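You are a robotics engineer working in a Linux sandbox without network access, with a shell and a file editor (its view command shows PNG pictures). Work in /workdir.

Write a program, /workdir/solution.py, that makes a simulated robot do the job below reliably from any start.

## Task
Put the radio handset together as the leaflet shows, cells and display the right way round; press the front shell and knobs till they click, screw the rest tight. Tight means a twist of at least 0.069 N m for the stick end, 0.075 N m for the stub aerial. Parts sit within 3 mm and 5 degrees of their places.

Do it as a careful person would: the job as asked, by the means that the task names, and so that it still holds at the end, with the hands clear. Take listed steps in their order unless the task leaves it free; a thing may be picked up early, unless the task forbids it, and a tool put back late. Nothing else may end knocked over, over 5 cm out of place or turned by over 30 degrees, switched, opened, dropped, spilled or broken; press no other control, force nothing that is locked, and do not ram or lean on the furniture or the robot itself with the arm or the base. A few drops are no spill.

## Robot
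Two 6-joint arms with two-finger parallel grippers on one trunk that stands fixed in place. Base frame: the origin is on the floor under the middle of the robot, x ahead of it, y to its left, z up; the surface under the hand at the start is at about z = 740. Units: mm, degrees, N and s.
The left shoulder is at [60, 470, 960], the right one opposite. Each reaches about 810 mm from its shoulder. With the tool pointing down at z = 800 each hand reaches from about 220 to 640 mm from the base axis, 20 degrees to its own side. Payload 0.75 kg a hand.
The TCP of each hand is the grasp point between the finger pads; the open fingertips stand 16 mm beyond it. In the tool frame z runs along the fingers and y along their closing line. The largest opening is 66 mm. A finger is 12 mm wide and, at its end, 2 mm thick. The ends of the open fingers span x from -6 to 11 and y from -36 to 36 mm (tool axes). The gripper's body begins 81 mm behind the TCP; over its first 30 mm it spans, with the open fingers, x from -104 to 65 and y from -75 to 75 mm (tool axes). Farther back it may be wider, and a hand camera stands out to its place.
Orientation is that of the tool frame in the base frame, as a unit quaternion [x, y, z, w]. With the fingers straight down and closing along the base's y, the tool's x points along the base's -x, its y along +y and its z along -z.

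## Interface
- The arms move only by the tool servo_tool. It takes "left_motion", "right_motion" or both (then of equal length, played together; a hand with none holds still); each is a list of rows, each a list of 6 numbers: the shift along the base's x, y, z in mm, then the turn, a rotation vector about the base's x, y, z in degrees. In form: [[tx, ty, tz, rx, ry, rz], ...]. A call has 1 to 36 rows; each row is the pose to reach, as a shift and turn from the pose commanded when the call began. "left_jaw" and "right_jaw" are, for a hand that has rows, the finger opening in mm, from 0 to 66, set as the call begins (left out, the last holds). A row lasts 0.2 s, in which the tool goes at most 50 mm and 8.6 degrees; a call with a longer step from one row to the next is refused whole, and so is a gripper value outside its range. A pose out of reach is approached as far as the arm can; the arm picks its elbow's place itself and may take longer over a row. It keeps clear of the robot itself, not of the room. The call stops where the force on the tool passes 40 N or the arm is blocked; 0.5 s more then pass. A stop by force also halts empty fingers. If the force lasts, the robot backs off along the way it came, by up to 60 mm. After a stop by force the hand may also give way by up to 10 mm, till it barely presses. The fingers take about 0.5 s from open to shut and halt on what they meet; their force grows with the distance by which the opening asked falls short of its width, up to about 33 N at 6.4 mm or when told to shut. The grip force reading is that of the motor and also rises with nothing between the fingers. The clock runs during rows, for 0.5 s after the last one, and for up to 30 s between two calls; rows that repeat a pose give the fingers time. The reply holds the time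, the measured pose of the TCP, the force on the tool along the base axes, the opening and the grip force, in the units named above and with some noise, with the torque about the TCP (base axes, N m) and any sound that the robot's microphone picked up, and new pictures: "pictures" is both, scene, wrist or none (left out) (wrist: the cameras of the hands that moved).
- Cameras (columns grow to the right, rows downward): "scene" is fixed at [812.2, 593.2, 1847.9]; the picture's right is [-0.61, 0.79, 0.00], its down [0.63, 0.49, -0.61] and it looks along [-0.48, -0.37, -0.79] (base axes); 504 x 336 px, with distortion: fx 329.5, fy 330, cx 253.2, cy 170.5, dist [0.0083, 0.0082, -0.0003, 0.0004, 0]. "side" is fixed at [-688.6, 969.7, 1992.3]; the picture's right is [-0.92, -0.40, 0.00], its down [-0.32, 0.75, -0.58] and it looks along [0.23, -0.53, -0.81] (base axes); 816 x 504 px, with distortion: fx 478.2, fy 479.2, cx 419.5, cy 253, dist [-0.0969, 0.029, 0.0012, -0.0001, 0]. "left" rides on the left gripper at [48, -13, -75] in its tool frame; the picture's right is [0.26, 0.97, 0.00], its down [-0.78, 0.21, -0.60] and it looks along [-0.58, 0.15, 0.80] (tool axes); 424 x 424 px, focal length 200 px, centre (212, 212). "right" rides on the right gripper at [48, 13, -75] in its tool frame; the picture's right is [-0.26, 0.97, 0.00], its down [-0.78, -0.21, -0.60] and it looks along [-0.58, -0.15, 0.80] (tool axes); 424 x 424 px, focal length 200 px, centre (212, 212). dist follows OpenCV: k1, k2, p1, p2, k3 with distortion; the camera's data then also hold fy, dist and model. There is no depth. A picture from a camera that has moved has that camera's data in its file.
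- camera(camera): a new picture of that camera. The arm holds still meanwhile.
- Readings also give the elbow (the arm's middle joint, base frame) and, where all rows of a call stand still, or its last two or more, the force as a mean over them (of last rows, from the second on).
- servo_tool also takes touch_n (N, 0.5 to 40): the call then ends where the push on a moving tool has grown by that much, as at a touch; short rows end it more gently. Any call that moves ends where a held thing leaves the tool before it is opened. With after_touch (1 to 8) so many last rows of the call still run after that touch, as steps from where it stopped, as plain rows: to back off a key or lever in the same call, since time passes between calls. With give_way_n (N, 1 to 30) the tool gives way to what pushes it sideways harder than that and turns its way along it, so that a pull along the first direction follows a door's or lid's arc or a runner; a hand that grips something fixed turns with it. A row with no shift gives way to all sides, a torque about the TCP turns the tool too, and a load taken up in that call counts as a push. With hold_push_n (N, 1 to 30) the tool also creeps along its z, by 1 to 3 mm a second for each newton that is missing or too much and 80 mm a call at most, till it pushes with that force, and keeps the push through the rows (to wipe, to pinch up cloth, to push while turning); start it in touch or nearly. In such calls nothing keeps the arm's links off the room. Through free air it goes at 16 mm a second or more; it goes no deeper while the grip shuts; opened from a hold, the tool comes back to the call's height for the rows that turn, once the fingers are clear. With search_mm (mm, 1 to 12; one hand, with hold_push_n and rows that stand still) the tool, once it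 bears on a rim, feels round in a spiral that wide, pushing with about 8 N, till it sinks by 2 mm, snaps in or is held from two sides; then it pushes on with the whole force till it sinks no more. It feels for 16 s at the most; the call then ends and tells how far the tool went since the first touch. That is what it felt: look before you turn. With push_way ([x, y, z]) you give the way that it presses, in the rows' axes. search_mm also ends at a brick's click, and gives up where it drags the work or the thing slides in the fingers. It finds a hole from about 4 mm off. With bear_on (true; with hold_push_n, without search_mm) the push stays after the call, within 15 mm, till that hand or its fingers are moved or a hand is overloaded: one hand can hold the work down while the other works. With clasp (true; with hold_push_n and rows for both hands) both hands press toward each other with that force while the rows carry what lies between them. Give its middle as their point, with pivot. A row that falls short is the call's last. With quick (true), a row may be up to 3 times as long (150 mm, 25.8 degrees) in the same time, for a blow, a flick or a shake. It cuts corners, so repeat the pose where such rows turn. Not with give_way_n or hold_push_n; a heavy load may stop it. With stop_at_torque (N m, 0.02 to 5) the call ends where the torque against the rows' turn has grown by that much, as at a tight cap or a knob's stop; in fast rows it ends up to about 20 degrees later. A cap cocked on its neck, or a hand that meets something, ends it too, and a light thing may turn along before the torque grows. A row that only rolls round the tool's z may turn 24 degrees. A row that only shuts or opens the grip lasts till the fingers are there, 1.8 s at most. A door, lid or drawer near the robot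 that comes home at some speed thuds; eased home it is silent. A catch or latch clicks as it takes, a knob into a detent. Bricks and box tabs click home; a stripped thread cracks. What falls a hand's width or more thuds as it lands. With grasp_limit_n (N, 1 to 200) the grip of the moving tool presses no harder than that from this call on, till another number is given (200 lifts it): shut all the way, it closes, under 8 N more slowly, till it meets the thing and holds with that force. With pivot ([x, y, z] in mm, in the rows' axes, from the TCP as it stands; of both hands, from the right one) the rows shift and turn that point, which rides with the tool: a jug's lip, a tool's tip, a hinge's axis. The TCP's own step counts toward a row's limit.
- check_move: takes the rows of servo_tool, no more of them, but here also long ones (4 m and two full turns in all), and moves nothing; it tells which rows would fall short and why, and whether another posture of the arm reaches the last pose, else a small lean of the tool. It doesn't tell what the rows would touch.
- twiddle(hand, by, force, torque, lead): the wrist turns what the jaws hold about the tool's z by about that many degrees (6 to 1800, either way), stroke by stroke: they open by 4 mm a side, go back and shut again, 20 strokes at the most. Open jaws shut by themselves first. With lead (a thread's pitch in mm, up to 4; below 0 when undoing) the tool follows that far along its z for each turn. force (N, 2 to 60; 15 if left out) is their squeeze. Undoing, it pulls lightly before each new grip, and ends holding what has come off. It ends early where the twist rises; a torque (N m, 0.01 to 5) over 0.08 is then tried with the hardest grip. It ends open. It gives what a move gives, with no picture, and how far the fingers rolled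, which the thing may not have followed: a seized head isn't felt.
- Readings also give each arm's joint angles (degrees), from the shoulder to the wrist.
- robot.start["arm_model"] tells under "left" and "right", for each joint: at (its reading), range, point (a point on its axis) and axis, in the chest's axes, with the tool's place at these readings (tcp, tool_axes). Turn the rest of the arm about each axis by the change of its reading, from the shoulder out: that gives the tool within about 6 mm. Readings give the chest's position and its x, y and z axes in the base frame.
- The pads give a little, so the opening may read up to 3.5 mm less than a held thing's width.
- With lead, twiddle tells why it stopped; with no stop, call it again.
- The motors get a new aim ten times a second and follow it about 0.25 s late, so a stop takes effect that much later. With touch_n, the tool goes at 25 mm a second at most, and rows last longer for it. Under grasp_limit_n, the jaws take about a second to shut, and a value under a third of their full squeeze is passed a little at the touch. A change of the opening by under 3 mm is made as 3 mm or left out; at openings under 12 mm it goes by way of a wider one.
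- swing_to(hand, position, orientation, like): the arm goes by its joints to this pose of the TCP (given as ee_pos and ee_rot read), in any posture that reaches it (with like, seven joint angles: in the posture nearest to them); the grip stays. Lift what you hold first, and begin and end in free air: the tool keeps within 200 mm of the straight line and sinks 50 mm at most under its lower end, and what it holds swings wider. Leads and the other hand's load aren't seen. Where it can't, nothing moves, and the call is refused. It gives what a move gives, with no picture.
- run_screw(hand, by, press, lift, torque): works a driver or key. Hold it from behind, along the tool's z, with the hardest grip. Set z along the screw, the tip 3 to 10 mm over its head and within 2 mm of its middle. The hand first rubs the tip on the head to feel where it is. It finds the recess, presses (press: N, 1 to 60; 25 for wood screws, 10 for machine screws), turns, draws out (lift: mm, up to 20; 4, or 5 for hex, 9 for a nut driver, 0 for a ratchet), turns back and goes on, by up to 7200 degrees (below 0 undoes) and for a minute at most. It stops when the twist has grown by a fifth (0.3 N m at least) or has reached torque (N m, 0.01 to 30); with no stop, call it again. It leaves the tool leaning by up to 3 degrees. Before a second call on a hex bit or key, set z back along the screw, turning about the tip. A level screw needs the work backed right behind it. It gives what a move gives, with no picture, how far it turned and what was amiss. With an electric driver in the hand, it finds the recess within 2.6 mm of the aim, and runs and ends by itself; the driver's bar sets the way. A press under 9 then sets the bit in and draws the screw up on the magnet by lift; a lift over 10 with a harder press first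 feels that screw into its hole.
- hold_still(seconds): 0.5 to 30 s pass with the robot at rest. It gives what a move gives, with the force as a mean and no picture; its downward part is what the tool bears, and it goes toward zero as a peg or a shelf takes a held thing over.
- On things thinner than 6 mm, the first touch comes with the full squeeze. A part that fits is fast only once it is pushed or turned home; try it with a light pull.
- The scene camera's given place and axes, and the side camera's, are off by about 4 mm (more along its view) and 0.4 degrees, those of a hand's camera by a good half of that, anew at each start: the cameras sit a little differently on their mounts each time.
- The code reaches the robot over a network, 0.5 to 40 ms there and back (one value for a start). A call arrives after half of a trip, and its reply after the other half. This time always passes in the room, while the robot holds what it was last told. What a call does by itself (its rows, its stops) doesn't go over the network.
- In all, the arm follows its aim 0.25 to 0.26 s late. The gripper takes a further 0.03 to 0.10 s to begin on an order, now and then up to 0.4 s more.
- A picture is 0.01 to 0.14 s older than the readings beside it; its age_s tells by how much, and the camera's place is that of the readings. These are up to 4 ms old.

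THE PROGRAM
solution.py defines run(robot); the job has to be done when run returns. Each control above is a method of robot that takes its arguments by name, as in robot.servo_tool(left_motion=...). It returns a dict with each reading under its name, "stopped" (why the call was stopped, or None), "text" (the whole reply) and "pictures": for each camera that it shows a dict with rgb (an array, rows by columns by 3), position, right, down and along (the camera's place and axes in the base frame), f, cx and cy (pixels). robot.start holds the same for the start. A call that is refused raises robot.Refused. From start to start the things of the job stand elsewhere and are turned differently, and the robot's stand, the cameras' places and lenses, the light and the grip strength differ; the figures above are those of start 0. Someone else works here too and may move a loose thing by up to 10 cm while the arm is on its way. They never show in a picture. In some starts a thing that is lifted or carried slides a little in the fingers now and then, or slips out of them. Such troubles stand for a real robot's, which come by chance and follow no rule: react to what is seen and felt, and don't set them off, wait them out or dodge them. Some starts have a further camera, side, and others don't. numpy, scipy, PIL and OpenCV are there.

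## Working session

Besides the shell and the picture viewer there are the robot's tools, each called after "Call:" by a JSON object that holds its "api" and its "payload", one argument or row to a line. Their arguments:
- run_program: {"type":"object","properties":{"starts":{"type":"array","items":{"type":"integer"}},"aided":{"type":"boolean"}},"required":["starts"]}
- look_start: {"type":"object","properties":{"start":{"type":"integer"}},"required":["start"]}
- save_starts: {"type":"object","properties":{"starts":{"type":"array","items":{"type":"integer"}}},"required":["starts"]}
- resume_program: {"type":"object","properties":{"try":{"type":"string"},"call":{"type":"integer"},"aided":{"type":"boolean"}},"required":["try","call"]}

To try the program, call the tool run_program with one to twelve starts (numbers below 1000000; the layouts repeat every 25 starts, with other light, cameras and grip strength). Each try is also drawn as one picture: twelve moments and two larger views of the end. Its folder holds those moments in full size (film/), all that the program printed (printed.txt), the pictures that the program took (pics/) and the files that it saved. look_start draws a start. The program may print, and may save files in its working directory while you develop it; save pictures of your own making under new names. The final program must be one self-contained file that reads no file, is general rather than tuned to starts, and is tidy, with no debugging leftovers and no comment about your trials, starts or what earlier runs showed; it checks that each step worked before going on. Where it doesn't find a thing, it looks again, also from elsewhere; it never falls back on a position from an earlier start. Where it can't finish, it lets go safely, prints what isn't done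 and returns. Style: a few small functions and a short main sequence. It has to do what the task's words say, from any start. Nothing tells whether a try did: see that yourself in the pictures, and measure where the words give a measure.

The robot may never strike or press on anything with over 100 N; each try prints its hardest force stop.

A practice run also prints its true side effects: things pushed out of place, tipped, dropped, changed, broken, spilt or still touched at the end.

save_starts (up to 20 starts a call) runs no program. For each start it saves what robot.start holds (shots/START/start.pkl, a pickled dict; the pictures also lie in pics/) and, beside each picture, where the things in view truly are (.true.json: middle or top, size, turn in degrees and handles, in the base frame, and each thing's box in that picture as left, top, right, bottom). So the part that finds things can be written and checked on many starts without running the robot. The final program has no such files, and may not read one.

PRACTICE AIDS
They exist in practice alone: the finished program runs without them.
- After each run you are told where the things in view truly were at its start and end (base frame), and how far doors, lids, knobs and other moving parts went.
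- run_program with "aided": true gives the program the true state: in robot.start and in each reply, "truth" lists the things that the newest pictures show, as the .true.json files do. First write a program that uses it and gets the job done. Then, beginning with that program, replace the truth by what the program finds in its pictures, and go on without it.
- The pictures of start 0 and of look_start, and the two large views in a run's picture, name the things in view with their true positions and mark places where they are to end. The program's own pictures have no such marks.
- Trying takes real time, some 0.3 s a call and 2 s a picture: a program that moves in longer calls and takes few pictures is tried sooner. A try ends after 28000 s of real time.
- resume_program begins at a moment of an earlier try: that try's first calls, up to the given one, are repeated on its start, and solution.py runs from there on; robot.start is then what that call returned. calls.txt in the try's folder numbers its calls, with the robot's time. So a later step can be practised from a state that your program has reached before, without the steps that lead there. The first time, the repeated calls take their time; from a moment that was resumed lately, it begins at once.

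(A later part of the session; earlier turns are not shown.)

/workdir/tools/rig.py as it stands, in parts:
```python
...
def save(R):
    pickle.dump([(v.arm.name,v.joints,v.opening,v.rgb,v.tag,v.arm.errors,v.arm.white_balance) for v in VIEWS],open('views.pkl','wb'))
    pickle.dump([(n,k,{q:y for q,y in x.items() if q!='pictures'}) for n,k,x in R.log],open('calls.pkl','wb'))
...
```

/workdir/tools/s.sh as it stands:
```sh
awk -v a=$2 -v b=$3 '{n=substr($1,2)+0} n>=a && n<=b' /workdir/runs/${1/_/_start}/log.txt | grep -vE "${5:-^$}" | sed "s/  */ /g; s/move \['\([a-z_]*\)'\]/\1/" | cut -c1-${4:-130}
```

```bash
cd /workdir && n=$(grep DROP runs/045_start549/log.txt | head -1 | sed 's/\[\([0-9]*\)\].*/\1/'); echo $n; sh tools/s.sh 045_549 $n 2000 150 'move|STOP' | head -90
```

```text
558
[558] DROP [547.3 485.1 882.5]
[560] == part 13 front shell real 1012s cpu 107s
[566] SEEK
[566] MISHAP recover/seek/look_around no way to look at it
[628] stock [565.4 78.7 754. ] []
[628] found [553.4 502.3 763.6] tilt 12 False truth err [ 5.4 -2.2 -0.6] tilt 12 yaw 138.0
[628] == part 13 front shell real 1079s cpu 122s
[628] plan left cost 0.9 final True w 22.0 open 32.0 tilt 12/0 from [553.4 502.3 763.6] tilt 12 to [508.5 543.1 751. ] tilt 0
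[630] == part 13 front shell real 1090s cpu 123s
[632] MISHAP recover/seek_handset/track_handset the handset is not where it was
[642] SHELL [508.6 541.2 740. ] tilt 0 q 0.55
[642] SEEK
[652] MISHAP recover/seek/seat_votes/track_handset the handset is not where it was
[652] MISHAP recover/seek/seat_votes/track_handset the handset is not where it was
[652] MISHAP recover/seek/seat_votes/track_handset the handset is not where it was
[652] MISHAP recover/seek/seat_votes/track_handset the handset is not where it was
[652] MISHAP recover/seek/seat_votes/track_handset the handset is not where it was
[652] votes [0.]
[652] SHELL [553.5 503.1 761.7] tilt 12 q 0.90
[652] found [553.5 503.1 761.7] tilt 12 False truth err [ 5.4 -1.5 -2.5] tilt 12 yaw 138.0
[652] == part 13 front shell real 1192s cpu 163s
[652] plan left cost 0.8 final True w 22.0 open 32.0 tilt 12/0 from [553.5 503.1 761.7] tilt 12 to [508.6 541.2 752. ] tilt 0
[655] == part 13 front shell real 1206s cpu 164s
[657] MISHAP recover/seek_handset/track_handset the handset is not where it was
[667] SHELL [508.5 541.7 740. ] tilt 0 q 0.50
[667] SEEK
[677] MISHAP recover/seek/seat_votes/track_handset the handset is not where it was
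[677] MISHAP recover/seek/seat_votes/track_handset the handset is not where it was
[677] MISHAP recover/seek/seat_votes/track_handset the handset is not where it was
[677] MISHAP recover/seek/seat_votes/track_handset the handset is not where it was
[677] MISHAP recover/seek/seat_votes/track_handset the handset is not where it was
[677] votes [0.]
[677] SHELL [553.4 502.8 761.9] tilt 12 q 0.90
[677] found [553.4 502.8 761.9] tilt 12 False truth err [ 5.5 -1.7 -2.4] tilt 12 yaw 138.0
[677] == part 13 front shell real 1291s cpu 201s
[677] plan left cost 1.0 final True w 22.0 open 32.0 tilt 12/0 from [553.4 502.8 761.9] tilt 12 to [508.5 541.7 752. ] tilt 0
[680] == part 13 front shell real 1304s cpu 202s
[682] MISHAP recover/seek_handset/track_handset the handset is not where it was
[692] SHELL [508.5 541.6 740. ] tilt 0 q 0.55
[692] SEEK
[702] MISHAP recover/seek/seat_votes/track_handset the handset is not where it was
[702] MISHAP recover/seek/seat_votes/track_handset the handset is not where it was
[702] MISHAP recover/seek/seat_votes/track_handset the handset is not where it was
[702] MISHAP recover/seek/seat_votes/track_handset the handset is not where it was
[702] MISHAP recover/seek/seat_votes/track_handset the handset is not where it was
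[702] votes [0.]
[702] SHELL [553.6 503.1 761.8] tilt 12 q 0.92
[702] found [553.6 503.1 761.8] tilt 12 False truth err [ 5.6 -1.5 -2.4] tilt 12 yaw 138.0
[702] == part 13 front shell real 1382s cpu 238s
[702] plan left cost 1.7 final True w 22.0 open 32.0 tilt 8/5 from [553.6 503.1 761.8] tilt 12 to [508.5 541.6 752. ] tilt 0
[704] == part 13 front shell real 1391s cpu 238s
[706] MISHAP recover/seek_handset/track_handset the handset is not where it was
[716] SHELL [508.4 541.6 740. ] tilt 0 q 0.51
[716] SEEK
[726] MISHAP recover/seek/seat_votes/track_handset the handset is not where it was
[726] MISHAP recover/seek/seat_votes/track_handset the handset is not where it was
[726] MISHAP recover/seek/seat_votes/track_handset the handset is not where it was
[726] MISHAP recover/seek/seat_votes/track_handset the handset is not where it was
[726] MISHAP recover/seek/seat_votes/track_handset the handset is not where it was
[726] votes [0.]
[726] SHELL [553.6 502.9 761.9] tilt 12 q 0.97
[726] found [553.6 502.9 761.9] tilt 12 False truth err [ 5.6 -1.8 -2.4] tilt 12 yaw 138.0
[726] == part 13 front shell real 1489s cpu 288s
[726] plan left cost 1.7 final True w 22.0 open 32.0 tilt 8/5 from [553.6 502.9 761.9] tilt 12 to [508.4 541.6 752. ] tilt 0
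[728] == part 13 front shell real 1503s cpu 289s
[730] MISHAP recover/seek_handset/track_handset the handset is not where it was
[740] SHELL [508.3 541.6 740. ] tilt 0 q 0.50
[740] SEEK
[750] MISHAP recover/seek/seat_votes/track_handset the handset is not where it was
[750] MISHAP recover/seek/seat_votes/track_handset the handset is not where it was
[750] MISHAP recover/seek/seat_votes/track_handset the handset is not where it was
[750] MISHAP recover/seek/seat_votes/track_handset the handset is not where it was
[750] MISHAP recover/seek/seat_votes/track_handset the handset is not where it was
[750] votes [0.]
[750] SHELL [553.3 503.2 762.2] tilt 12 q 0.94
[750] found [553.3 503.2 762.2] tilt 12 False truth err [ 5.3 -1.4 -2.1] tilt 12 yaw 138.0
[750] == part 13 front shell real 1597s cpu 333s
[750] plan left cost 2.0 final True w 22.0 open 32.0 tilt 17/5 from [553.3 503.2 762.2] tilt 12 to [508.3 541.6 752. ] tilt 0
[752] == part 13 front shell real 1605s cpu 333s
[754] MISHAP recover/seek_handset/track_handset the handset is not where it was
[764] SHELL [508.8 541.2 740. ] tilt 0 q 0.53
[764] SEEK
[774] MISHAP recover/seek/seat_votes/track_handset the handset is not where it was
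[774] MISHAP recover/seek/seat_votes/track_handset the handset is not where it was
[774] MISHAP recover/seek/seat_votes/track_handset the handset is not where it was
[774] MISHAP recover/seek/seat_votes/track_handset the handset is not where it was
[774] MISHAP recover/seek/seat_votes/track_handset the handset is not where it was
[774] votes [0.]
[774] SHELL [553.4 502.7 761.8] tilt 12 q 0.92
[774] found [553.4 502.7 761.8] tilt 12 False truth err [ 5.4 -1.8 -2.5] tilt 12 yaw 138.0
```

```bash
cd /workdir && n=$(grep DROP runs/045_start550/log.txt | head -1 | sed 's/\[\([0-9]*\)\].*/\1/'); echo $n; sh tools/s.sh 045_550 $n 2000 150 'move ' | head -120
```

```text
515
[515] DROP [464.5 555.3 865.9]
[517] MISHAP move_on/insert dropped on purpose
[517] == part 13 front shell real 1024s cpu 143s
[521] MISHAP recover/seek_handset/look_around no way to look at it
[531] MISHAP recover/seek_handset/find_shell the shell is not in sight
[531] == part 13 front shell real 1066s cpu 170s
[531] MISHAP recover/seek_handset/look_around no way to look at it
[542] MISHAP recover/seek_handset/find_shell the shell is not in sight
[542] == part 13 front shell real 1131s cpu 198s
[542] MISHAP recover/seek_handset/look_around no way to look at it
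[552] SHELL [469.8 565.4 740. ] tilt 0 q 0.47
[552] SEEK
[563] MISHAP recover/seek/seat_votes/track_handset the handset is not where it was
[563] MISHAP recover/seek/seat_votes/track_handset the handset is not where it was
[563] MISHAP recover/seek/seat_votes/track_handset the handset is not where it was
[563] MISHAP recover/seek/seat_votes/track_handset the handset is not where it was
[563] handset moved [-0.1 0.6 -0. 0. -0.3 0.3]
[563] shows seated 1 truth err [-25.5 0.1 62.4] tilt 17 yaw 89.0
[563] votes [1.]
[563] SHELL [496.7 558.3 762.3] tilt 17 q 0.95
[563] found [496.7 558.3 762.3] tilt 17 False truth err [-2.6 -0.1 -0.4] tilt 17 yaw 89.0
[563] == part 13 front shell real 1249s cpu 236s
[563] plan left cost 1.3 final True w 22.0 open 32.0 tilt 17/0 from [496.7 558.3 762.3] tilt 17 to [469.6 566. 752. ] tilt 0
[565] MISHAP move_on/look_at_seat/track_handset the handset is not where it was
[565] == part 13 front shell real 1259s cpu 237s
[567] MISHAP recover/seek_handset/track_handset the handset is not where it was
[577] MISHAP recover/seek_handset/find_shell the shell is not in sight
[577] == part 13 front shell real 1304s cpu 264s
[579] MISHAP recover/seek_handset/track_handset the handset is not where it was
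[590] SHELL [469.9 565.1 740. ] tilt 0 q 0.45
[590] SEEK
[600] handset moved [-0.3 0. -0.3 -0.2 -0. 0.2]
[600] shows seated 0 truth err [-2.6 -0.1 -0.4] tilt 17 yaw 89.0
[600] MISHAP recover/seek/seat_votes/track_handset the handset is not where it was
[600] MISHAP recover/seek/seat_votes/track_handset the handset is not where it was
[600] MISHAP recover/seek/seat_votes/track_handset the handset is not where it was
[600] MISHAP recover/seek/seat_votes/track_handset the handset is not where it was
[600] votes [0.]
[600] SHELL [496.9 558. 762.2] tilt 17 q 0.97
[600] found [496.9 558. 762.2] tilt 17 False truth err [-2.4 -0.4 -0.5] tilt 17 yaw 89.0
[600] == part 13 front shell real 1406s cpu 303s
[600] plan left cost 2.1 final True w 22.0 open 32.0 tilt 18/5 from [496.9 558. 762.2] tilt 17 to [469.6 565.1 751.7] tilt 0
[603] MISHAP move_on/look_at_seat/track_handset the handset is not where it was
[603] == part 13 front shell real 1421s cpu 305s
[605] MISHAP recover/seek_handset/track_handset the handset is not where it was
[615] MISHAP recover/seek_handset/find_shell the shell is not in sight
[615] == part 13 front shell real 1476s cpu 339s
[617] MISHAP recover/seek_handset/track_handset the handset is not where it was
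[628] SHELL [469.6 565.7 740. ] tilt 0 q 0.48
[628] SEEK
[638] MISHAP recover/seek/seat_votes/track_handset the handset is not where it was
[638] MISHAP recover/seek/seat_votes/track_handset the handset is not where it was
[638] MISHAP recover/seek/seat_votes/track_handset the handset is not where it was
[638] handset moved [-0.3 0.4 -0.3 0.1 -0.5 0.3]
[638] shows seated 0 truth err [-2.4 -0.4 -0.5] tilt 17 yaw 89.0
[638] handset moved [ 0.7 -0.3 0.3 -0.2 0.1 -0.1]
[638] shows seated 1 truth err [-2.4 -0.4 -0.5] tilt 17 yaw 89.0
[638] votes [1.]
[638] SHELL [497. 558.2 762.2] tilt 17 q 0.95
[638] found [497. 558.2 762.2] tilt 17 False truth err [-2.4 -0.2 -0.5] tilt 17 yaw 89.0
[638] == part 13 front shell real 1593s cpu 384s
[638] plan left cost 2.1 final True w 22.0 open 32.0 tilt 18/5 from [497. 558.2 762.2] tilt 17 to [469.9 565.8 752. ] tilt 0
[640] MISHAP move_on/look_at_seat/track_handset the handset is not where it was
[640] == part 13 front shell real 1603s cpu 385s
[642] MISHAP recover/seek_handset/track_handset the handset is not where it was
[653] SHELL [469.5 565.5 740. ] tilt 0 q 0.51
[653] SEEK
[663] handset moved [ 0.1 -0.5 -0.3 -0.2 -0.1 -0. ]
[663] shows seated 0 truth err [-2.4 -0.2 -0.5] tilt 17 yaw 89.0
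[663] MISHAP recover/seek/seat_votes/track_handset the handset is not where it was
[663] handset moved [-0.1 1. 0.1 0.2 -0.1 -0.1]
[663] shows seated -1 truth err [-2.4 -0.2 -0.5] tilt 17 yaw 89.0
[663] MISHAP recover/seek/seat_votes/track_handset the handset is not where it was
[663] MISHAP recover/seek/seat_votes/track_handset the handset is not where it was
[663] votes [-1.]
[663] SHELL [496.9 558.1 762.3] tilt 17 q 0.98
[663] found [496.9 558.1 762.3] tilt 17 False truth err [-2.4 -0.3 -0.4] tilt 17 yaw 89.0
[663] == part 13 front shell real 1694s cpu 427s
[663] plan left cost 3.2 final True w 22.0 open 32.0 tilt 17/0 from [496.9 558.1 762.3] tilt 17 to [469.4 565.9 751.8] tilt 0
[666] MISHAP move_on/look_at_seat/track_handset the handset is not where it was
[666] == part 13 front shell real 1708s cpu 428s
[668] MISHAP recover/seek_handset/track_handset the handset is not where it was
[678] MISHAP recover/seek_handset/find_shell the shell is not in sight
[678] == part 13 front shell real 1760s cpu 461s
[680] MISHAP recover/seek_handset/track_handset the handset is not where it was
[691] SHELL [469.7 565.7 740. ] tilt 0 q 0.48
[691] SEEK
[701] MISHAP recover/seek/seat_votes/track_handset the handset is not where it was
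[701] MISHAP recover/seek/seat_votes/track_handset the handset is not where it was
[701] MISHAP recover/seek/seat_votes/track_handset the handset is not where it was
[701] handset moved [-0.1 0.5 -0.4 0.1 -0.6 0.3]
[701] shows seated 1 truth err [-2.4 -0.3 -0.4] tilt 17 yaw 89.0
[701] handset moved [ 0.3 -0.4 0.2 -0.3 0.3 -0. ]
[701] shows seated 1 truth err [-2.4 -0.3 -0.4] tilt 17 yaw 89.0
[701] votes [2.]
[701] found [469.8 565.8 752.8] tilt 0 True truth err [-35.3 7.9 -9. ] tilt 17 yaw 89.0
[701] == part 13 front shell real 1852s cpu 495s
[712] press 5 [1.5 0.9 0.7] [453.1 563.5 811.3] [0.8, 0.9, 15.6]
[713] press 10 [0.6 0.6 0.2] [452.1 563.2 811. ] [4.5, 1.3, 15.7]
[714] press 15 [-0.5 0.7 -0.1] [451.1 563.3 810.4] [4.5, 0.5, 21.9]
[715] press 20 [-0.8 0.8 0.4] [450.8 563.4 810.2] [1.1, 0.4, 23.6]
[716] press 25 [-1. 0.9 0.1] [450.5 563.5 809.9] [4.0, -1.0, 27.8]
[717] press 30 [-1.3 1.1 0.3] [450.2 563.7 809.7] [3.4, 0.8, 34.4]
[718] STOP stopped in row 5 (left hand): the force on the tool passed its limit at 42 N (the readings are from after the stop); the commanded pose is 
[718] press 35 [-2.2 1.4 1.4] [449.4 564. 810.6] [-0.8, -1.0, 2.6]
[719] press 42 [-17.4 -0.4 -22.9] [434.1 562.2 787.3] [2.5, 0.7, 18.2]
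[722] MISHAP fasten/press_home it does not click
[722] == part 13 front shell real 1897s cpu 495s
[726] MISHAP recover/seek_handset/track_handset the handset is not where it was
[736] SHELL [504.3 559.5 756.5] tilt 14 q 0.93
[740] handset moved [ 0.2 -0.3 -0.9 -0. -0.2 -0. ]
[740] shows seated 1 truth err [-2.4 -0.6 -0.2] tilt 14 yaw 91.0
[740] == part 13 front shell real 1976s cpu 535s
[740] plan left cost 3.9 final True w 22.0 open 32.0 tilt 14/14 from [501.3 559.3 768.2] tilt 14 to [501.5 559.3 767.3] tilt 14
[748] press 5 [-3.3 -2.2 -4.6] [470.1 560.3 815.9] [0.8, -0.4, 3.0]
[749] press 10 [-2.7 -1.9 -0.3] [470.7 560.7 815. ] [0.8, -0.6, 14.8]
[750] press 15 [-2.8 -1.8 0.4] [470.6 560.7 814.9] [4.1, -0.1, 18.4]
[751] press 20 [-2.8 -1.8 0.2] [470.6 560.7 814.6] [7.2, -1.3, 22.4]
[752] press 25 [-2.9 -1.8 0.4] [470.5 560.8 814.6] [8.8, -0.6, 26.1]
[753] press 30 [-3.1 -1.7 0.4] [470.3 560.9 814.4] [10.9, 0.3, 30.5]
```

```bash
cd /workdir && ls runs/045_start549/pics | tail -5; ls runs/045_start550/pics | tail -5; ls runs/045_start549/film
```

```text
994_left.png
996_left.json
996_left.png
998_left.json
998_left.png
914_left.png
932_left.json
932_left.png
935_left.json
935_left.png
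00_0s.png
01_50s.png
02_119s.png
03_236s.png
04_377s.png
05_573s.png
06_794s.png
07_1095s.png
08_1375s.png
09_1732s.png
10_2034s.png
11_2514s.png
```

```bash
cd /workdir && d=$(ls -d runs/04[23]_start524); echo $d; cat $d/printed.txt; grep -n -i "stop" $d/calls.txt | head -20 | cut -c1-220; head -3 $d/calls.txt | cut -c1-300; ls $d
```

```text
runs/042_start524
front shell: it does not click
front shell: stopped in row 1 (left hand): the force on the tool passed its limit at 40 N (the readings are from after the stop)
front shell: it does not click
knob: it is not where it was
The handset is put together.
1 1.5 s swing_to
2 2.9 s swing_to
3 4.0 s swing_to
calls.txt
film
film.png
pics
printed.txt
solution.py
```

```bash
cd /workdir && cat src/f_finding.py
```

```text
# ---------------------------------------------------------------- finding parts

FREE, SLIDING = np.array([5, 5, 5, 20, 20, 20]), np.array([5, 5, 0.3, 0.3, 0.3, 20])
QUARTER_TURNS = pose(turn=np.degrees(Rotation.create_group('O').as_rotvec()))
SEEN, CLEAR = 0.45, 0.65


def ground(floors, points, inset=0):
    """The height under each point: the table's, or that of one of the floors, each given as (frame, size)."""
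    heights = np.full(points.shape[:-1], TABLE_TOP)
    for frame, size in floors:
        heights[(abs((points - frame[:3, 3]) @ frame[:3, :2]) < size / 2 - inset).all(-1)] = frame[2, 3]
    return heights


def middle_of(kind, frames):
    return apply(frames, kind.middle[None])[..., 0, :]


def centred(kind, turns, point):
    """The frames turned as given, with the middle of the part's body at the point."""
    return shifted(turns, point - middle_of(kind, turns))


def lowest(kind, frames):
    return apply(frames, kind.shape.corners)[..., 2].min(-1)


def set_down(kind, frames, floors):
    return raised(frames, ground(floors, middle_of(kind, frames)) - lowest(kind, frames))


def alike_poses(kind, frame):
    return frame @ about(Z, np.arange(kind.repeats) * 360 / kind.repeats)


def nearest_alike(kind, frame, other):
    """Of the frames that leave the part looking the same, the one most like the other."""
    poses = frame @ about(Z, np.arange(0, 360, 1 if kind.repeats == ROUND else 360 / kind.repeats))
    return poses[norm(step_between(poses, other)[:, 3:]).argmin()]


def same_place(kind, before, after, distance, angle):
    return (norm(middle_of(kind, after) - middle_of(kind, before)) < distance
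            and norm(step_between(before, nearest_alike(kind, after, before))[3:]) < angle)


def levelled(kind, frame):
    """The nearest pose in which the part can rest on a level surface."""
    up = frame[2, :3]
    downs = alike_poses(kind, kind.rests[:, None])[..., 2, :3].reshape(-1, 3)
    if kind.repeats == ROUND:
        downs = np.c_[np.outer(norm(kind.rests[:, 2, :2]), unit(up[:2])), kind.rests[:, 2, 2]]
    face = frame[:3, :3] @ downs[np.argmax(downs @ up)]
    angle = np.degrees(np.arccos(np.clip(face[2], -1, 1)))
    return centred(kind, about(unit(np.cross(face, Z)), angle) @ frame, middle_of(kind, frame))


def resting_turns(kind):
    """Orientations that cover the ways in which a part may lie about."""
    step = 15 if kind.size[0] > 100 else 30
    return np.concatenate([about(Z, np.arange(0, 360 / (kind.repeats if abs(rest[2, 2]) > 0.9 else 1), step)) @ rest
                           for rest in kind.rests])


def lookalikes(kind, frame):
    """The other poses in which the part's body would fill much the same space."""
    turns = QUARTER_TURNS[(abs(abs(QUARTER_TURNS[:, :3, :3]) @ kind.size - kind.size) < 2.5).all(1)]
    if kind.repeats > 2:
        turns = np.array([UPRIGHT, UPSIDE_DOWN] + ON_SIDE * bool(np.ptp(kind.size) < 5))
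    turned = centred(kind, frame @ turns[np.trace(turns, axis1=1, axis2=2) < 3], middle_of(kind, frame))
    return np.concatenate([turned, frame @ pose(np.outer(SIGNS, Z) * kind.size[2] / 5)])


def nearest_views(kind, views, point, count):
    """The closest views that show all round the point."""
    probes = point + np.vstack([np.eye(3), -np.eye(3)]) * np.minimum(max(kind.size) / 2, (40, 40, 10))
    shares = np.array([view.shows(probes).mean() for view in views])
    order = np.argsort([view.pixels(point)[1] / (share ** 2 + 1e-6) for view, share in zip(views, shares)])
    return [views[i] for i in order[:count] if shares[i] >= 0.5]


def ground_gap(kind, frames, floors):
    corners = apply(frames, kind.shape.corners)
    return (corners[..., 2] - ground(floors, corners, 3)).min(-1)


def plausibility(kind, frames, floors, others):
    """Less than 1 for each frame in which the part would float, or lie in the ground or in other things."""
    gap, points = ground_gap(kind, frames, floors), apply(frames, kind.shape.patches[0][::3])
    inside = np.zeros(points.shape[:-1], bool)
    for shape, frame in others:
        inside |= shape.distance(apply(inv(frame), points)) < -1
        inside |= shape.distance(apply(inv(frame), middle_of(kind, frames)))[:, None] < -2
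    return np.interp(gap, (-10, -2.5, 6, 12), (0.3, 1, 1, 0.7)) * (1 - 2 * inside.mean(-1))


def refined(kind, views, frames, floors, others, reaches):
    """The frames fitted both freely and as resting on the ground, with their qualities."""
    free = fit(views, kind.shape, frames, FREE, reaches, others)[0]
    level = set_down(kind, np.array([levelled(kind, frame) for frame in (free if views[1:] else frames)]), floors)
    frames = np.stack([free, fit(views, kind.shape, level, SLIDING, (4, 3, 2, 2), others)[0]])
    qualities = np.array([quality(views, kind.shape, some, others) * plausibility(kind, some, floors, others)
                          for some in frames])
    chosen = np.argmax(qualities + [[0], [0.03 + 0.05 / len(views)]], 0), np.arange(len(free))
    return frames[chosen], qualities[chosen]


def best_pose(kind, views, frames, floors, others, reach):
    """The pose that the views show best, near one of the frames or a lookalike of it, with its quality."""
    if len(frames) > 5:
        frames = fit(views, kind.body, frames, FREE, reach * np.array([1, 0.8, 0.6, 0.45]))[0]
        qualities = quality(views, kind.shape, frames, reach=3)
        if qualities.max() < 0.2:
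            return frames[0], 0
        frames = frames[np.argsort(-qualities)[:5]]
    frames, qualities = refined(kind, views, frames, floors, others, (reach * 0.7, 4, 3, 2, 2))
    frame, good = frames[qualities.argmax()], qualities.max()
    if good > 0.3:
        frames, qualities = refined(kind, views, lookalikes(kind, frame), floors, others, (reach, 4, 3, 2))
        if qualities.max() > good + (0.045 if kind is KNOB else 0.12) / len(views):
            return frames[qualities.argmax()], qualities.max()
    return frame, good


def snapped(view, shape, frame, point, steps, others):
    """The frame slid over the table and turned about the point to where its edges lie best, in ever finer steps."""
    moves = lattice(range(-7, 8), range(-7, 8), 0, 0, 0, np.arange(-3, 4) * min(5, 90 / shape.radius))
    for step in steps:
        frames = nudged_about(point, frame, step * moves)
        frame = frames[sharpness(view, shape, frame, frames, others).argmax()]
    return frame


class Votes:
    """How much each spot over a patch of the bench looks like each colour, over all views."""

    def __init__(self, views, low, high, heights=(7, 21, 35, 43, 50)):
        axes = np.arange(low[0], high[0], 4), np.arange(low[1], high[1], 4), TABLE_TOP + np.array(heights)
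        self.spots = np.stack(np.meshgrid(*axes, indexing='ij'), -1)
        self.views, self.samples, self.counts = views, [], np.zeros(self.spots.shape[:-1])
        for view in views:
            seen = norm(self.spots - view.camera[:3, 3]) < 420
            seen[seen] = view.shows(self.spots[seen], margin=2)
            self.samples.append((seen, view.sample(view.pixels(self.spots[seen])[0])))
            self.counts += seen
        self.bare = self.share([GREEN_MAT, WOOD])
        covered = np.uint8(self.bare[..., :2].max(-1) < 0.25)
        _, regions, boxes, _ = cv2.connectedComponentsWithStats(covered)
        large = covered * (boxes[regions, 2:4].max(-1) > 28)
        self.cluttered = self.spots[grown(large, 2) > 0][:, 0, :2]

    def share(self, colours):
        total = np.zeros(self.counts.shape)
        for seen, tone in self.samples:
            total[seen] += np.max([likeness(colour, tone) for colour in colours], 0)
        return total / (self.counts + 0.5)

    def peaks(self, bench, kind, taken, count):
        """The likeliest spots for a kind of part, away from the (shape, pose) already taken."""
        body = self.share([kind.colour]).max(-1, keepdims=True)
        share = self.share(set(kind.shape.colours) - {ANY}) * np.sqrt(body) * (1 - self.bare) ** 2
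        width = np.sort(kind.size)[1] / 4
        share = cv2.GaussianBlur(share, (0, 0), width / 4) - 0.7 * cv2.GaussianBlur(share, (0, 0), width * 0.8)
        free = np.ones(share.shape, bool)
        for shape, frame in taken:
            near = norm(self.spots - frame[:3, 3]) < shape.radius + 10
            free[near] &= shape.distance(apply(inv(frame), self.spots[near])) > 5
        sunk = self.spots[..., 2] < ground(bench.floors(kind), self.spots)
        share *= (free & ~sunk & ~bench.clutter[cells(self.spots)]) * np.where((free | sunk).all(-1), 1, 0.3)[..., None]
        for point in bench.doubted:
            share[norm((self.spots - point)[..., :2]) < 15] *= 0.5
        for _ in range(count):
            spot = self.spots.reshape(-1, 3)[share.argmax()]
            yield spot
            share[norm((self.spots - spot)[..., :2]) < max(kind.size) * 0.7] = -1


def nearby(taken, point, distance):
    return [(shape, frame) for shape, frame in taken if norm(frame[:3, 3] - point) < shape.radius + distance]


def credibility(bench, votes, kind, frame):
    """Less than 1 where a part is unlikely to be: off the table, in clutter, or where a close look has failed."""
    point = middle_of(kind, frame)
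    ahead = point[0] - bench.mat[0, 3]
    doubts = sum(norm(point - other) < 15 for other in bench.doubted)
    doubts += 3 * (ahead < TABLE_EDGE or bench.clutter[cells(point)])
    if kind.shape.radius < 100 and not bench.over_handset(point):
        doubts += ahead > -TABLE_EDGE or (norm(votes.cluttered - point[:2]) < 3).any()
    return 0.75 ** doubts


def find(bench, kind, count, votes, taken):
    """The poses of at most so many parts of a kind, the clearest first, with their qualities."""
    found, floors = [], bench.floors(kind)
    for spot in votes.peaks(bench, kind, taken, count + 10):
        views = nearest_views(kind, votes.views, spot, 6)
        if len(views) >= 2:
            frames = centred(kind, resting_turns(kind), spot)
            frames = set_down(kind, frames, floors) if len(kind.rests) == 1 else frames
            frame, good = best_pose(kind, views, frames, floors, nearby(taken, spot, 60), 6 + max(kind.size) / 6)
            good *= credibility(bench, votes, kind, frame) * (good > SEEN - 0.1)
            twins = [item for item in found if norm(middle_of(kind, item[0]) - middle_of(kind, frame)) < 12]
            if good > max([0] + [other for _, other in twins]):
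                found = [item for item in found if not any(item is twin for twin in twins)] + [(frame, good)]
        if sum(good > CLEAR for _, good in found) >= count:
            break
    return sorted(found, key=lambda item: -item[1])[:count]


def find_shell(views, shape, body, frame, floors):
    """A shell's pose round the frame. It may lie propped up on things, so its bare body is fitted first."""
    frames, shifts, tilts = set_down(BACK, levelled(BACK, frame), floors)[None], range(-100, 101, 50), (-12, 0, 12)
    for moves, reach in ((lattice(shifts, shifts, 0, 0, 0, range(0, 360, 30)), 45),
                         (lattice(0, 0, (0, 15), tilts, tilts, 0), 20)):
        frames = nudged(frames[:, None], moves).reshape(-1, 4, 4)
        frames, scores, _ = fit(views, body, frames, 3 * FREE, np.geomspace(reach, 3, 12))
        frames = frames[np.argsort(-scores[:, 0])[:3]]
    frames = fit(views, shape, np.concatenate([frames, frames @ about(Z, 180)]), FREE, (5, 4, 3, 3, 2, 2))[0]
    qualities = quality(views, shape, frames)
    if qualities.max() < SEEN:
        raise Mishap('the shell is not in sight')
    frame = frames[qualities.argmax()]
    flat = set_down(BACK, levelled(BACK, frame), floors)
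    return flat if same_place(BACK, frame, flat, 4, 2.5) else frame
```

```bash
cd /workdir && d=runs/042_start524; wc -l $d/calls.txt; grep -n "swing_to\|camera" $d/calls.txt | awk '{print $1,$2,$4}' | sed -n '150,260p' | tr '\n' ';' | cut -c1-2500; echo; ls $d/pics | grep png | tr '\n' ' '
```

```text
1000 runs/042_start524/calls.txt
675:675 1316.9 camera;691:691 1338.6 camera;704:704 1357.6 camera;706:706 1362.8 camera;709:709 1372.0 camera;725:725 1408.4 camera;727:727 1414.6 camera;735:735 1429.5 camera;752:752 1452.7 camera;803:803 1563.1 swing_to;804:804 1563.1 camera;806:806 1567.0 camera;808:808 1575.8 swing_to;809:809 1575.9 camera;811:811 1583.6 camera;829:829 1626.7 camera;831:831 1630.4 camera;840:840 1647.6 camera;853:853 1666.3 camera;905:905 1781.7 swing_to;906:906 1781.7 camera;908:908 1787.8 swing_to;909:909 1787.8 camera;924:924 1822.4 camera;933:933 1840.5 camera;946:946 1858.6 camera;995:995 1970.4 swing_to;996:996 1970.5 camera;998:998 1973.0 swing_to;1000:1000 1980.8 swing_to;

000_left.png 000_right.png 000_scene.png 000_side.png 004_right.png 007_right.png 009_right.png 011_right.png 014_right.png 016_right.png 018_right.png 021_right.png 023_right.png 025_right.png 028_right.png 030_right.png 032_right.png 036_left.png 038_left.png 040_left.png 043_left.png 045_left.png 047_left.png 050_left.png 052_left.png 055_left.png 057_left.png 059_left.png 061_left.png 064_left.png 066_left.png 069_left.png 073_left.png 092_left.png 095_right.png 1009_left.png 1060_left.png 115_right.png 135_left.png 139_left.png 150_left.png 160_left.png 162_left.png 173_left.png 184_left.png 186_left.png 195_left.png 206_left.png 210_right.png 228_left.png 237_left.png 253_left.png 255_left.png 264_left.png 272_left.png 275_right.png 296_left.png 304_left.png 313_left.png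 315_left.png 325_left.png 335_left.png 337_right.png 356_left.png 365_left.png 376_left.png 378_right.png 394_left.png 402_left.png 414_left.png 417_right.png 432_left.png 442_left.png 458_left.png 460_left.png 469_left.png 481_left.png 483_left.png 492_left.png 502_left.png 504_left.png 506_left.png 508_left.png 510_left.png 512_left.png 516_left.png 518_left.png 521_left.png 523_left.png 534_left.png 548_left.png 566_left.png 569_left.png 586_left.png 590_left.png 607_left.png 610_left.png 628_left.png 632_right.png 647_left.png 656_left.png 673_left.png 685_left.png 687_right.png 692_left.png 694_right.png 698_right.png 700_right.png 702_right.png 704_right.png 707_right.png 724_left.png 732_left.png 748_left.png 761_left.png 763_right.png 767_right.png 783_left.png 785_left.png 793_left.png 811_left.png 864_left.png 866_right.png 869_right.png 871_right.png 890_left.png 892_left.png 901_left.png 914_left.png 968_left.png 972_right.png 987_left.png 996_left.png 
```

```bash
cd /workdir && d=runs/042_start524; python - <<'E'
from PIL import Image, ImageDraw
d='/workdir/runs/042_start524/pics/'
ns=[510,516,518,521,523,534,548,566,569,586,590,607,610,628]
W=Image.new('RGB',(424*5,424*3))
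for i,n in enumerate(ns):
    im=Image.open(d+f'{n}_left.png').convert('RGB'); ImageDraw.Draw(im).text((5,5),str(n),fill='red'); W.paste(im,(424*(i%5),424*(i//5)))
W.resize((1800,1080)).save('/workdir/pics/m524.png')
E
```

```text
(no output)
```

View /workdir/pics/m524.png

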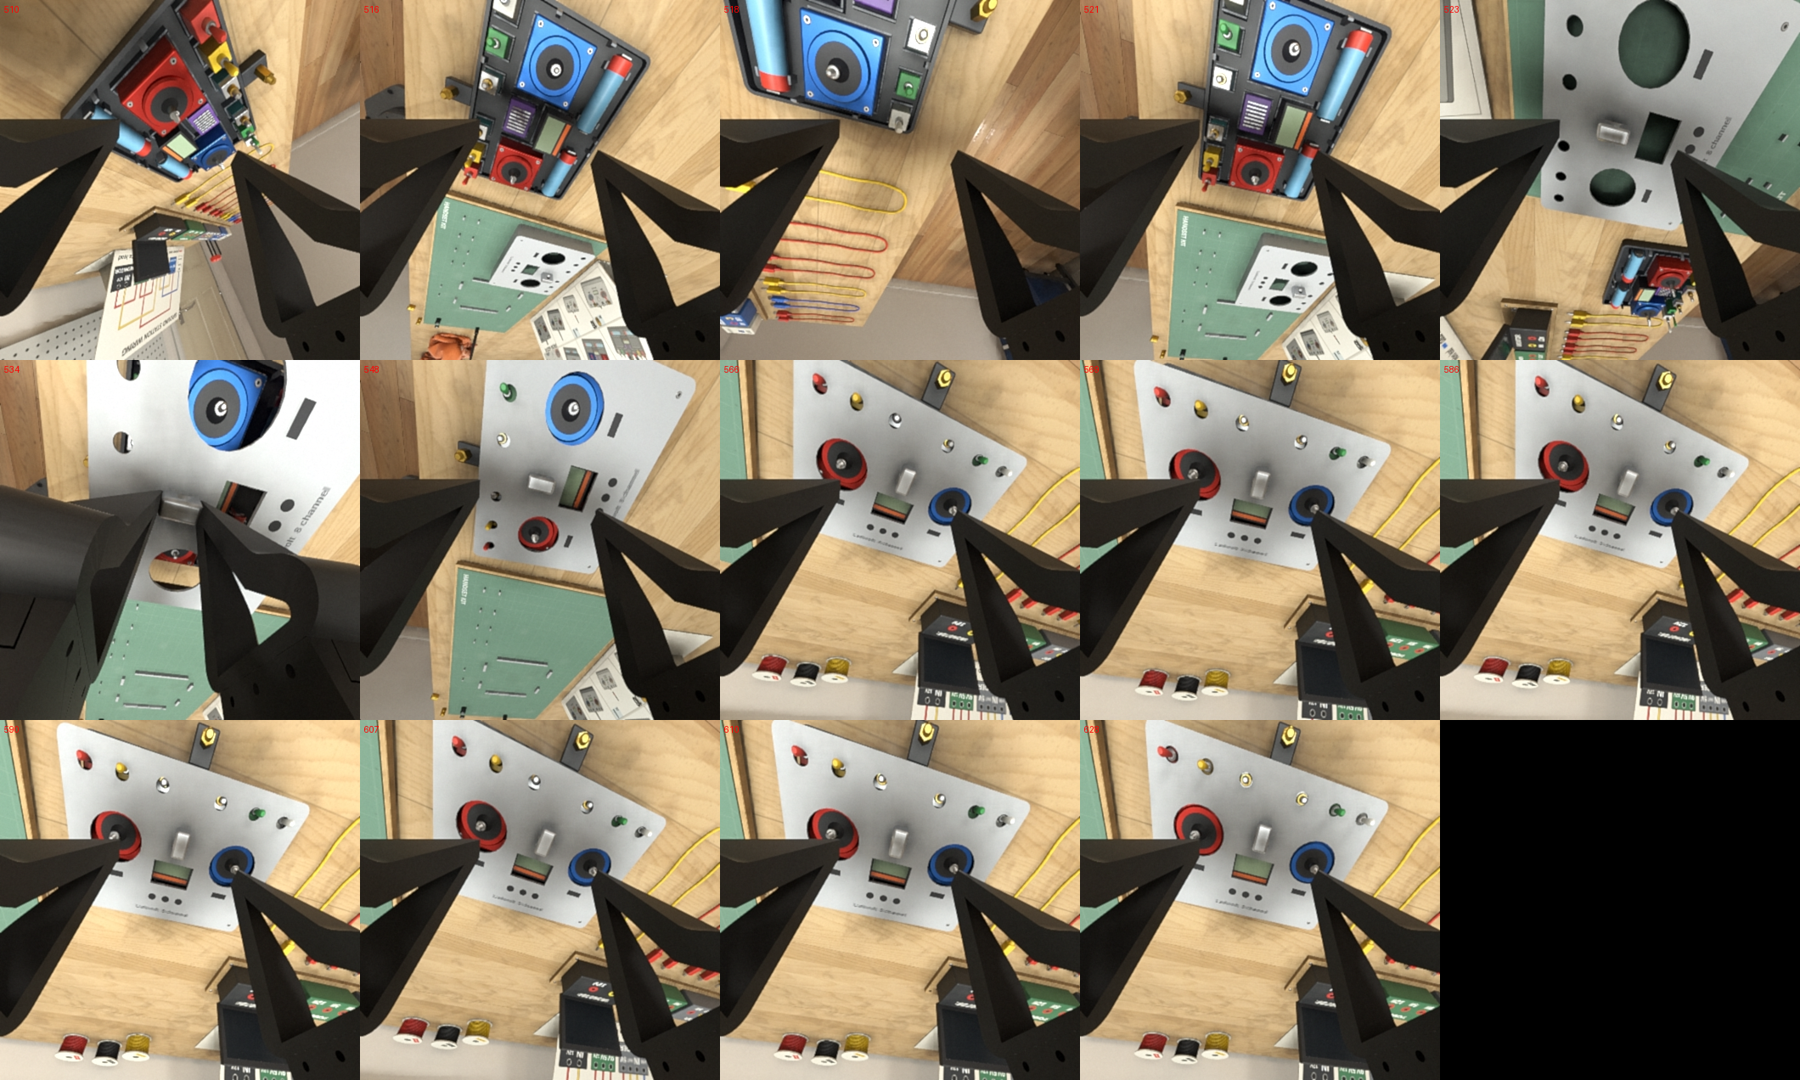

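```bash
cd /workdir && for f in runs/0{34,35,36,37,39,40,41,45}_start*/log.txt; do [ -f $f ] && awk -v f=${f%/log.txt} '/== part/{p=($4==13)} p && /sinks (True|False)|FEEL|press /{s=s" | "$0} END{if(s) print f, s}' $f; done | sed 's/runs\///; s/  */ /g; s/\[[0-9]*\] //g' | awk -F'|' '{o=$1; np=0; for(i=2;i<=NF;i++){ if($i ~ /press/){np++; split($i,a," "); last=a[2]} else o=o" |"substr($i,1,48)}; print o, "presses", np, last}' | cut -c1-220
```

```text
034_start301  | sinks True [ 0.5 0.1 -1.5 0. -0.2 0. ]  presses 4 20
034_start302  | sinks True [ 2.5 -0.7 1. 0.1 -0.6 -0.1]  presses 5 25
034_start304  | sinks True [ 0.2 0. -1.1 -0.1 0.2 -0. ]  presses 3 15
034_start305  | sinks True [ 0.7 0.2 -0.6 0. 0. -0.2]  presses 6 30
034_start306  | sinks True [-0.3 0.2 -0.4 0. -0.1 0.4]  presses 4 20
034_start307  | sinks True [-0.3 0.7 -0.5 -0.1 -0.2 0.1]  presses 3 15
034_start308  | sinks True [-1.4 -0.1 -0.4 0.2 -0.2 -0.3]  presses 3 15
034_start311  | sinks True [ 0.9 0.3 -0.5 -0.1 -0.2 0.3]  presses 5 25
034_start320  | sinks True [-0.1 0.5 0.5 0. -0.3 0.3]  presses 4 20
035_start402  | sinks True [ 0.8 0.1 0.2 0. -0.3 -0.1]  presses 4 20
035_start414  | sinks True [ 0.1 -0.8 1.5 -0.6 -0.5 0.7]  presses 4 20
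035_start417  | sinks True [ 0.4 0.2 -0.3 -0.1 0. -0.1]  presses 4 20
035_start418  | sinks True [-1.5 -0.6 0.9 0. -0.1 0.1]  presses 5 25
035_start421  | sinks True [ 0.1 0.3 -0.3 -0.3 0.1 -0.2]  presses 6 30
035_start422  | sinks True [-0.5 -1.2 -0.1 0.2 -0. -0. ]  presses 3 15
035_start423  | sinks True [-0. -1.3 0.9 -0.1 0.2 0.6]  presses 4 20
035_start424  | sinks True [ 1.9 0.4 4.8 0. -0.6 0.4]  presses 4 20
036_start425  | sinks True [ 0.6 -0.7 0.2 0.3 -0.1 0.3]  presses 6 30
036_start426  | sinks True [-1.3 0.3 -0. 0.1 -0. 0.2]  presses 5 25
036_start428  | sinks True [-0.5 0.2 -0.2 0.1 0. -0. ]  presses 5 25
036_start429  | sinks True [-1.2 -0.3 0.1 -0. 0.3 -0.2]  presses 5 25
036_start430  | sinks True [ 1.2 0.7 -0.2 0.1 0. -0.1]  presses 4 20
036_start431  | sinks True [-0.5 0.9 -0.1 -0.1 -0.2 0. ]  presses 4 20
036_start434  | sinks True [ 0.4 0.6 -0.2 -0.1 -0.1 0.2]  presses 3 15
036_start435  | sinks True [ 1.1 0.6 -1. 0.1 0.1 -0. ]  presses 4 20
036_start437  | sinks True [ 0.8 -0.4 -0.2 -0. 0.5 0.3]  presses 4 20
036_start440  | sinks True [ 0.8 0.6 0.3 0. -0.4 -0.1]  presses 6 30
036_start441  | sinks True [-0.4 0.7 -0.6 0.2 0.1 0.4]  presses 4 20
036_start444  | sinks True [-2. 1. -0.2 0.3 0.9 0.1]  presses 5 25
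037_start452  | sinks True [-0.8 -0. -0.1 0. -0.1 -0.2]  presses 4 20
037_start457  | sinks True [-0.6 -0.5 -0. 0.2 -0.3 -0.1]  presses 5 25
037_start461  | sinks True [ 0.8 -0.3 -0.2 -0.2 -0.2 0.2]  presses 5 25
037_start463  | sinks True [ 0.5 -0.2 -0.4 0.2 -0.2 -0.5]  presses 5 25
037_start464  | sinks True [ 3.2 0.7 4.5 0.1 -0.7 -0. ]  presses 6 30
037_start467  | sinks True [-0. 0.2 3.6 0. 0.1 0.2]  presses 5 25
037_start468  | sinks True [ 0.6 -0.7 -0.4 0.1 0.1 0. ]  presses 4 20
037_start470  | sinks True [ 0.3 0.4 0.7 -0.2 -0.1 -0.2]  presses 4 20
037_start471  | sinks True [ 0.2 0.2 -0.4 0.1 -0.1 0. ]  presses 3 15
037_start472  | sinks True [-0.6 -0.5 -0.3 0.1 -0. -0.1]  presses 5 25
037_start474  | sinks True [ 1.5 1.1 -0. 0. -0.1 -0. ]  presses 5 25
041_start514  | sinks True [-0.1 -0.5 1.2 -0.3 -0.4 -0. ]  presses 5 25
041_start515  | sinks True [ 0. 0.4 0.5 -0.1 -0.1 0.5]  presses 4 20
041_start520  | sinks True [-1. -0.9 -1.1 -0.3 0.3 -0.1]  presses 5 25
041_start523  | sinks True [-0. -0. 1.2 -0.2 -0.2 -0.1]  presses 5 25
045_start524  | sinks True [-0.1 -0.2 0.5 0.1 -0.2 0.3]  presses 4 20
045_start547  | sinks True [ 0.2 0.2 0.1 0.1 0. -0.1]  presses 4 20
045_start548  | sinks True [-0.5 -0.5 0. 0.3 0.1 -0.1]  presses 5 25
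045_start550  presses 64 42
045_start551  | sinks True [ 1.3 0.2 1.2 -0.1 -0.5 0.2]  presses 5 25
```

```bash
cd /workdir && cat src/b_models.py | sed -n 40,152p
```

```text
def finger_poses(tool, opening):
    return [tool @ np.diag([1, sign, 1, 1]) @ pose((0, opening / 2, 0)) for sign in SIGNS]


def frame_walls(size, wall, heights, at=(0, 0), colour=GREY):
    """Four walls round an opening of the given size."""
    size = np.array(size)
    return [box(colour, np.where(axis, wall, size + 2 * wall), heights, at + sign * axis * (size + wall) / 2)
            for axis in np.eye(2) for sign in SIGNS]


FLOOR = 4.0
POCKETS = [((15.2, 15.2), 14, (54, sign * y)) for sign in SIGNS for y in (22, 50, 74)] + \
          [((51.2, 51.2), 12, (8, sign * 52)) for sign in SIGNS] + \
          [((25.2, 33.2), 11, (22, 0)), ((29.2, 41.2), 13, (-14, 0))]
SHELL_SOLIDS = (
    [box(GREY, (138, 178), (0, FLOOR))] + frame_walls((134, 174), 3, (0, 12))
    + [wall for size, top, at in POCKETS for wall in frame_walls(size, 2, (FLOOR, top), at)]
    + [box(GREY, (9.5, 1.6), (FLOOR, 18), (-45, y)) for y in (-81, -13, 13, 81)]
    + [box(GREY, (2.2, 6), (FLOOR, 15), (x, y)) for x in (-34, -56) for y in (-71, -23, 23, 71)]
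    + [box(GREY, (3.5, 4), (FLOOR, 19), (x, sign * y)) for sign in SIGNS
       for x, y in ((65, 35), (-65, 8), (18, 85), (-30, 85))]
    + [box(ANY, (3.2, 12.2), (FLOOR, 4.3), (-45, y)) for y in (-59, -35, 35, 59)]
    + [box(ANY, (12.2, 3.2), (FLOOR, 4.3), (-45, y)) for y in (-59, 35)]
    + [box(GREY, (24.5, 17.5), (0, 12), (82.3, 0)), rod(ANY, 9.2, (12, 27.3), (86, 0), 6),
       rod(ANY, (6, 6, 3.6), (27.3, 34, 35.2), (86, 0), 12)])
NEST = [box(GREY, (5.3, 28), (0, 6), (a * 73.5, b * 49)) for a in SIGNS for b in SIGNS] + \
       [box(GREY, (108, 5.3), (0, 6), (0, sign * 93.5)) for sign in SIGNS]
PINS = [rod(GREY, 4.5, (0, 8), at, 6) for at in [(-115, 28), (-115, -28), (-100, -240), (-100, -287), (35, -290)]
        + list(itertools.product((-84, -106), (149, 197, 245, 293)))]
MAT_SIZE, TABLE_EDGE = np.array([300, 650]), -200
MAT = Shape([box(GREEN_MAT, MAT_SIZE - 9.4, (-0.05, 0))], 6)
MAT_WITH_SHELL = Shape(MAT.solids + NEST + SHELL_SOLIDS, 5)
UPRIGHT, UPSIDE_DOWN = np.eye(4), about(X, 180)
ON_SIDE = [about(Y, 90) @ about(Z, turn) for turn in (0, 90, 180, 270)]


def by_sides(point, along_x, along_y):
    """A hold: the ways to pinch a point, each with the turn that brings y onto the closing line, and the width."""
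    return [(point, 90 * k * Z, width) for k, width in enumerate((along_y, along_x) * 2) if width]


def by_round(height, width):
    return [(height * Z, turn * Z, width) for turn in np.arange(ROUND) * 360 / ROUND]


def by_ends(length):
    return [(length / 2 * Z, 90 * sign * X, length) for sign in SIGNS]


def silhouette(solids, spacing):
    """A shape of which only the outline counts."""
    shape = Shape(solids, spacing)
    shape.sharp[:] = False
    return shape


class Kind:
    """A kind of part.

    Its first solid is its body. repeats tells how often a full turn about z brings it onto itself, and rests how it
    can lie. Its first hold is the one by which it goes into its seat.
    """

    def __init__(self, name, solids, repeats, rests, holds, spacing=2.0):
        self.name, self.repeats, self.rests, self.holds = name, repeats, np.array(rests), holds
        self.shape = Shape(solids, spacing)
        self.colour, corners = solids[0]
        self.middle, self.size = corners.mean(0), np.ptp(corners, axis=0)
        self.body = silhouette([solid for solid in solids if solid[0] == self.colour], 1.5 * spacing)


def toggle(name, colour):
    solids = [box(colour, (13.5, 13.5), (0, 26.3)), rod(ANY, 6.2, (26.3, 33)),
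              rod(colour, (3, 4.9, 2.5), (33, 45.8, 47.3), sides=8)]
    return Kind(name + ' toggle', solids, 4, [UPRIGHT, ON_SIDE[0]], [by_sides(20 * Z, 14, 14), by_ends(47)])


def gimbal(name, colour):
    solids = [box(colour, (49, 49), (0, 24.6)), rod(ANY, 39.7, (24.6, 27), sides=20), rod(GREY, 26.7, (26, 27.2)),
              rod(ANY, 6.6, (27, 42), sides=8), rod(ANY, (3.6, 3.6, 2), (42, 48.5, 49.5), sides=8)]
    return Kind(name + ' gimbal', solids, 4, [UPRIGHT, ON_SIDE[0]], [by_sides(19 * Z, 50, 50), by_round(38, 7)], 3)


BACK = Kind('back shell', SHELL_SOLIDS, 1, [UPRIGHT],
            [by_sides((-68.5, y, z), 3, None) for z in (10, 11, 12, 13) for y in (35, 47, 56)], 3)
RADIO = Kind('radio module', [box(PURPLE, (23.4, 31.6), (0, 17)), box(LILAC, (17.5, 22.3), (17, 19.2))],
             2, [UPRIGHT, UPSIDE_DOWN] + ON_SIDE[:2], [by_sides(z * Z, 24, 32) for z in (14, 9)] + [by_ends(19)])
CELL = Kind('cell', [rod(SKY, 18, (0, 53)), rod(RED, 18, (53, 65))], ROUND, [ON_SIDE[0], UPRIGHT],
            [by_round(z, 18) for z in (32.5, 15, 50)], 3)
DISPLAY = Kind('display', [box(BLACK, (27.4, 39.2), (0, 26.8)), box(SCREEN, (17.4, 34.2), (26, 27.1), (2.9, 0)),
                           box(ORANGE, (4.6, 34.6), (26, 27.1), (-10.5, 0))],
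               1, [UPRIGHT, UPSIDE_DOWN] + ON_SIDE, [by_sides(z * Z, 28, 40) for z in (19, 13)] + [by_ends(27)], 3)
TOGGLES = [toggle('red', RED), toggle('yellow', YELLOW), toggle('green', GREEN), toggle('white', WHITE)]
POT = Kind('potentiometer', [box(TEAL, (13.5, 13.5), (0, 20.4)), box(ANY, (13.5, 13.5), (20.4, 26.1)),
                             box(WHITE, (12.5, 12.5), (26, 26.3)), rod(ANY, 7.5, (26.3, 32.2), sides=12),
                             rod(ANY, (4.9, 4.9, 2.5), (32, 38.3, 39.3), sides=8)],
           4, [UPRIGHT, ON_SIDE[0]], [by_sides(20 * Z, 14, 14), by_ends(39)])
GIMBALS = [gimbal('red', RED), gimbal('blue', BLUE)]
PLATE = 24.0
FRONT = Kind('front shell', [box(WHITE, (140, 180), (0, PLATE)), box(ANY, (22, 11.5), (PLATE, 38.3), (18, 0)),
                             box(ANY, (25, 36.5), (PLATE - 1, PLATE + 0.1), (-14, 0))]
             + [rod(ANY, width, (PLATE - 1, PLATE + 0.1), (x, sign * y), sides) for sign in SIGNS
                for width, x, y, sides in ((42, 8, 52, 24), (9, 54, 22, 8), (9, 54, 50, 8), (9, 54, 74, 8))],
             1, [UPRIGHT], [by_sides((18, 0, z), 22, 12) for z in (31, 34)], 4)
OPEN_BODY = silhouette([box(BLACK, (140, 180), (0, 12)), box(BLACK, (24.5, 17.5), (0, 12), (82.3, 0))], 5)
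CLOSED_BODY = silhouette([box(WHITE, (140, 180), (12, 12 + PLATE))] + OPEN_BODY.solids, 5)
KNOB = Kind('knob', [rod(BLACK, 15.6, (0, 14)), rod(WHITE, 11.3, (13, 14.3))],
            ROUND, [UPRIGHT, UPSIDE_DOWN, ON_SIDE[0]], [by_round(8, 16), by_ends(14)])
STICK_END = Kind('stick end', [rod(YELLOW, (13.4, 13.4, 11.9), (0, 16.8, 17.8)), rod(ANY, 4.5, (-0.1, 1), sides=8)],
                 ROUND, [UPRIGHT, UPSIDE_DOWN, ON_SIDE[0]], [by_round(9.5, 14), by_ends(18)], 1.5)
AERIAL = Kind('aerial', [rod(BLACK, (11.6, 8.3, 5), (18, 79.6, 81.2)), rod(BLACK, 14.4, (0, 18))],
              ROUND, [UPRIGHT, ON_SIDE[0] @ about(Y, 2)], [by_round(13, 15), by_round(35, 11)], 3)
```

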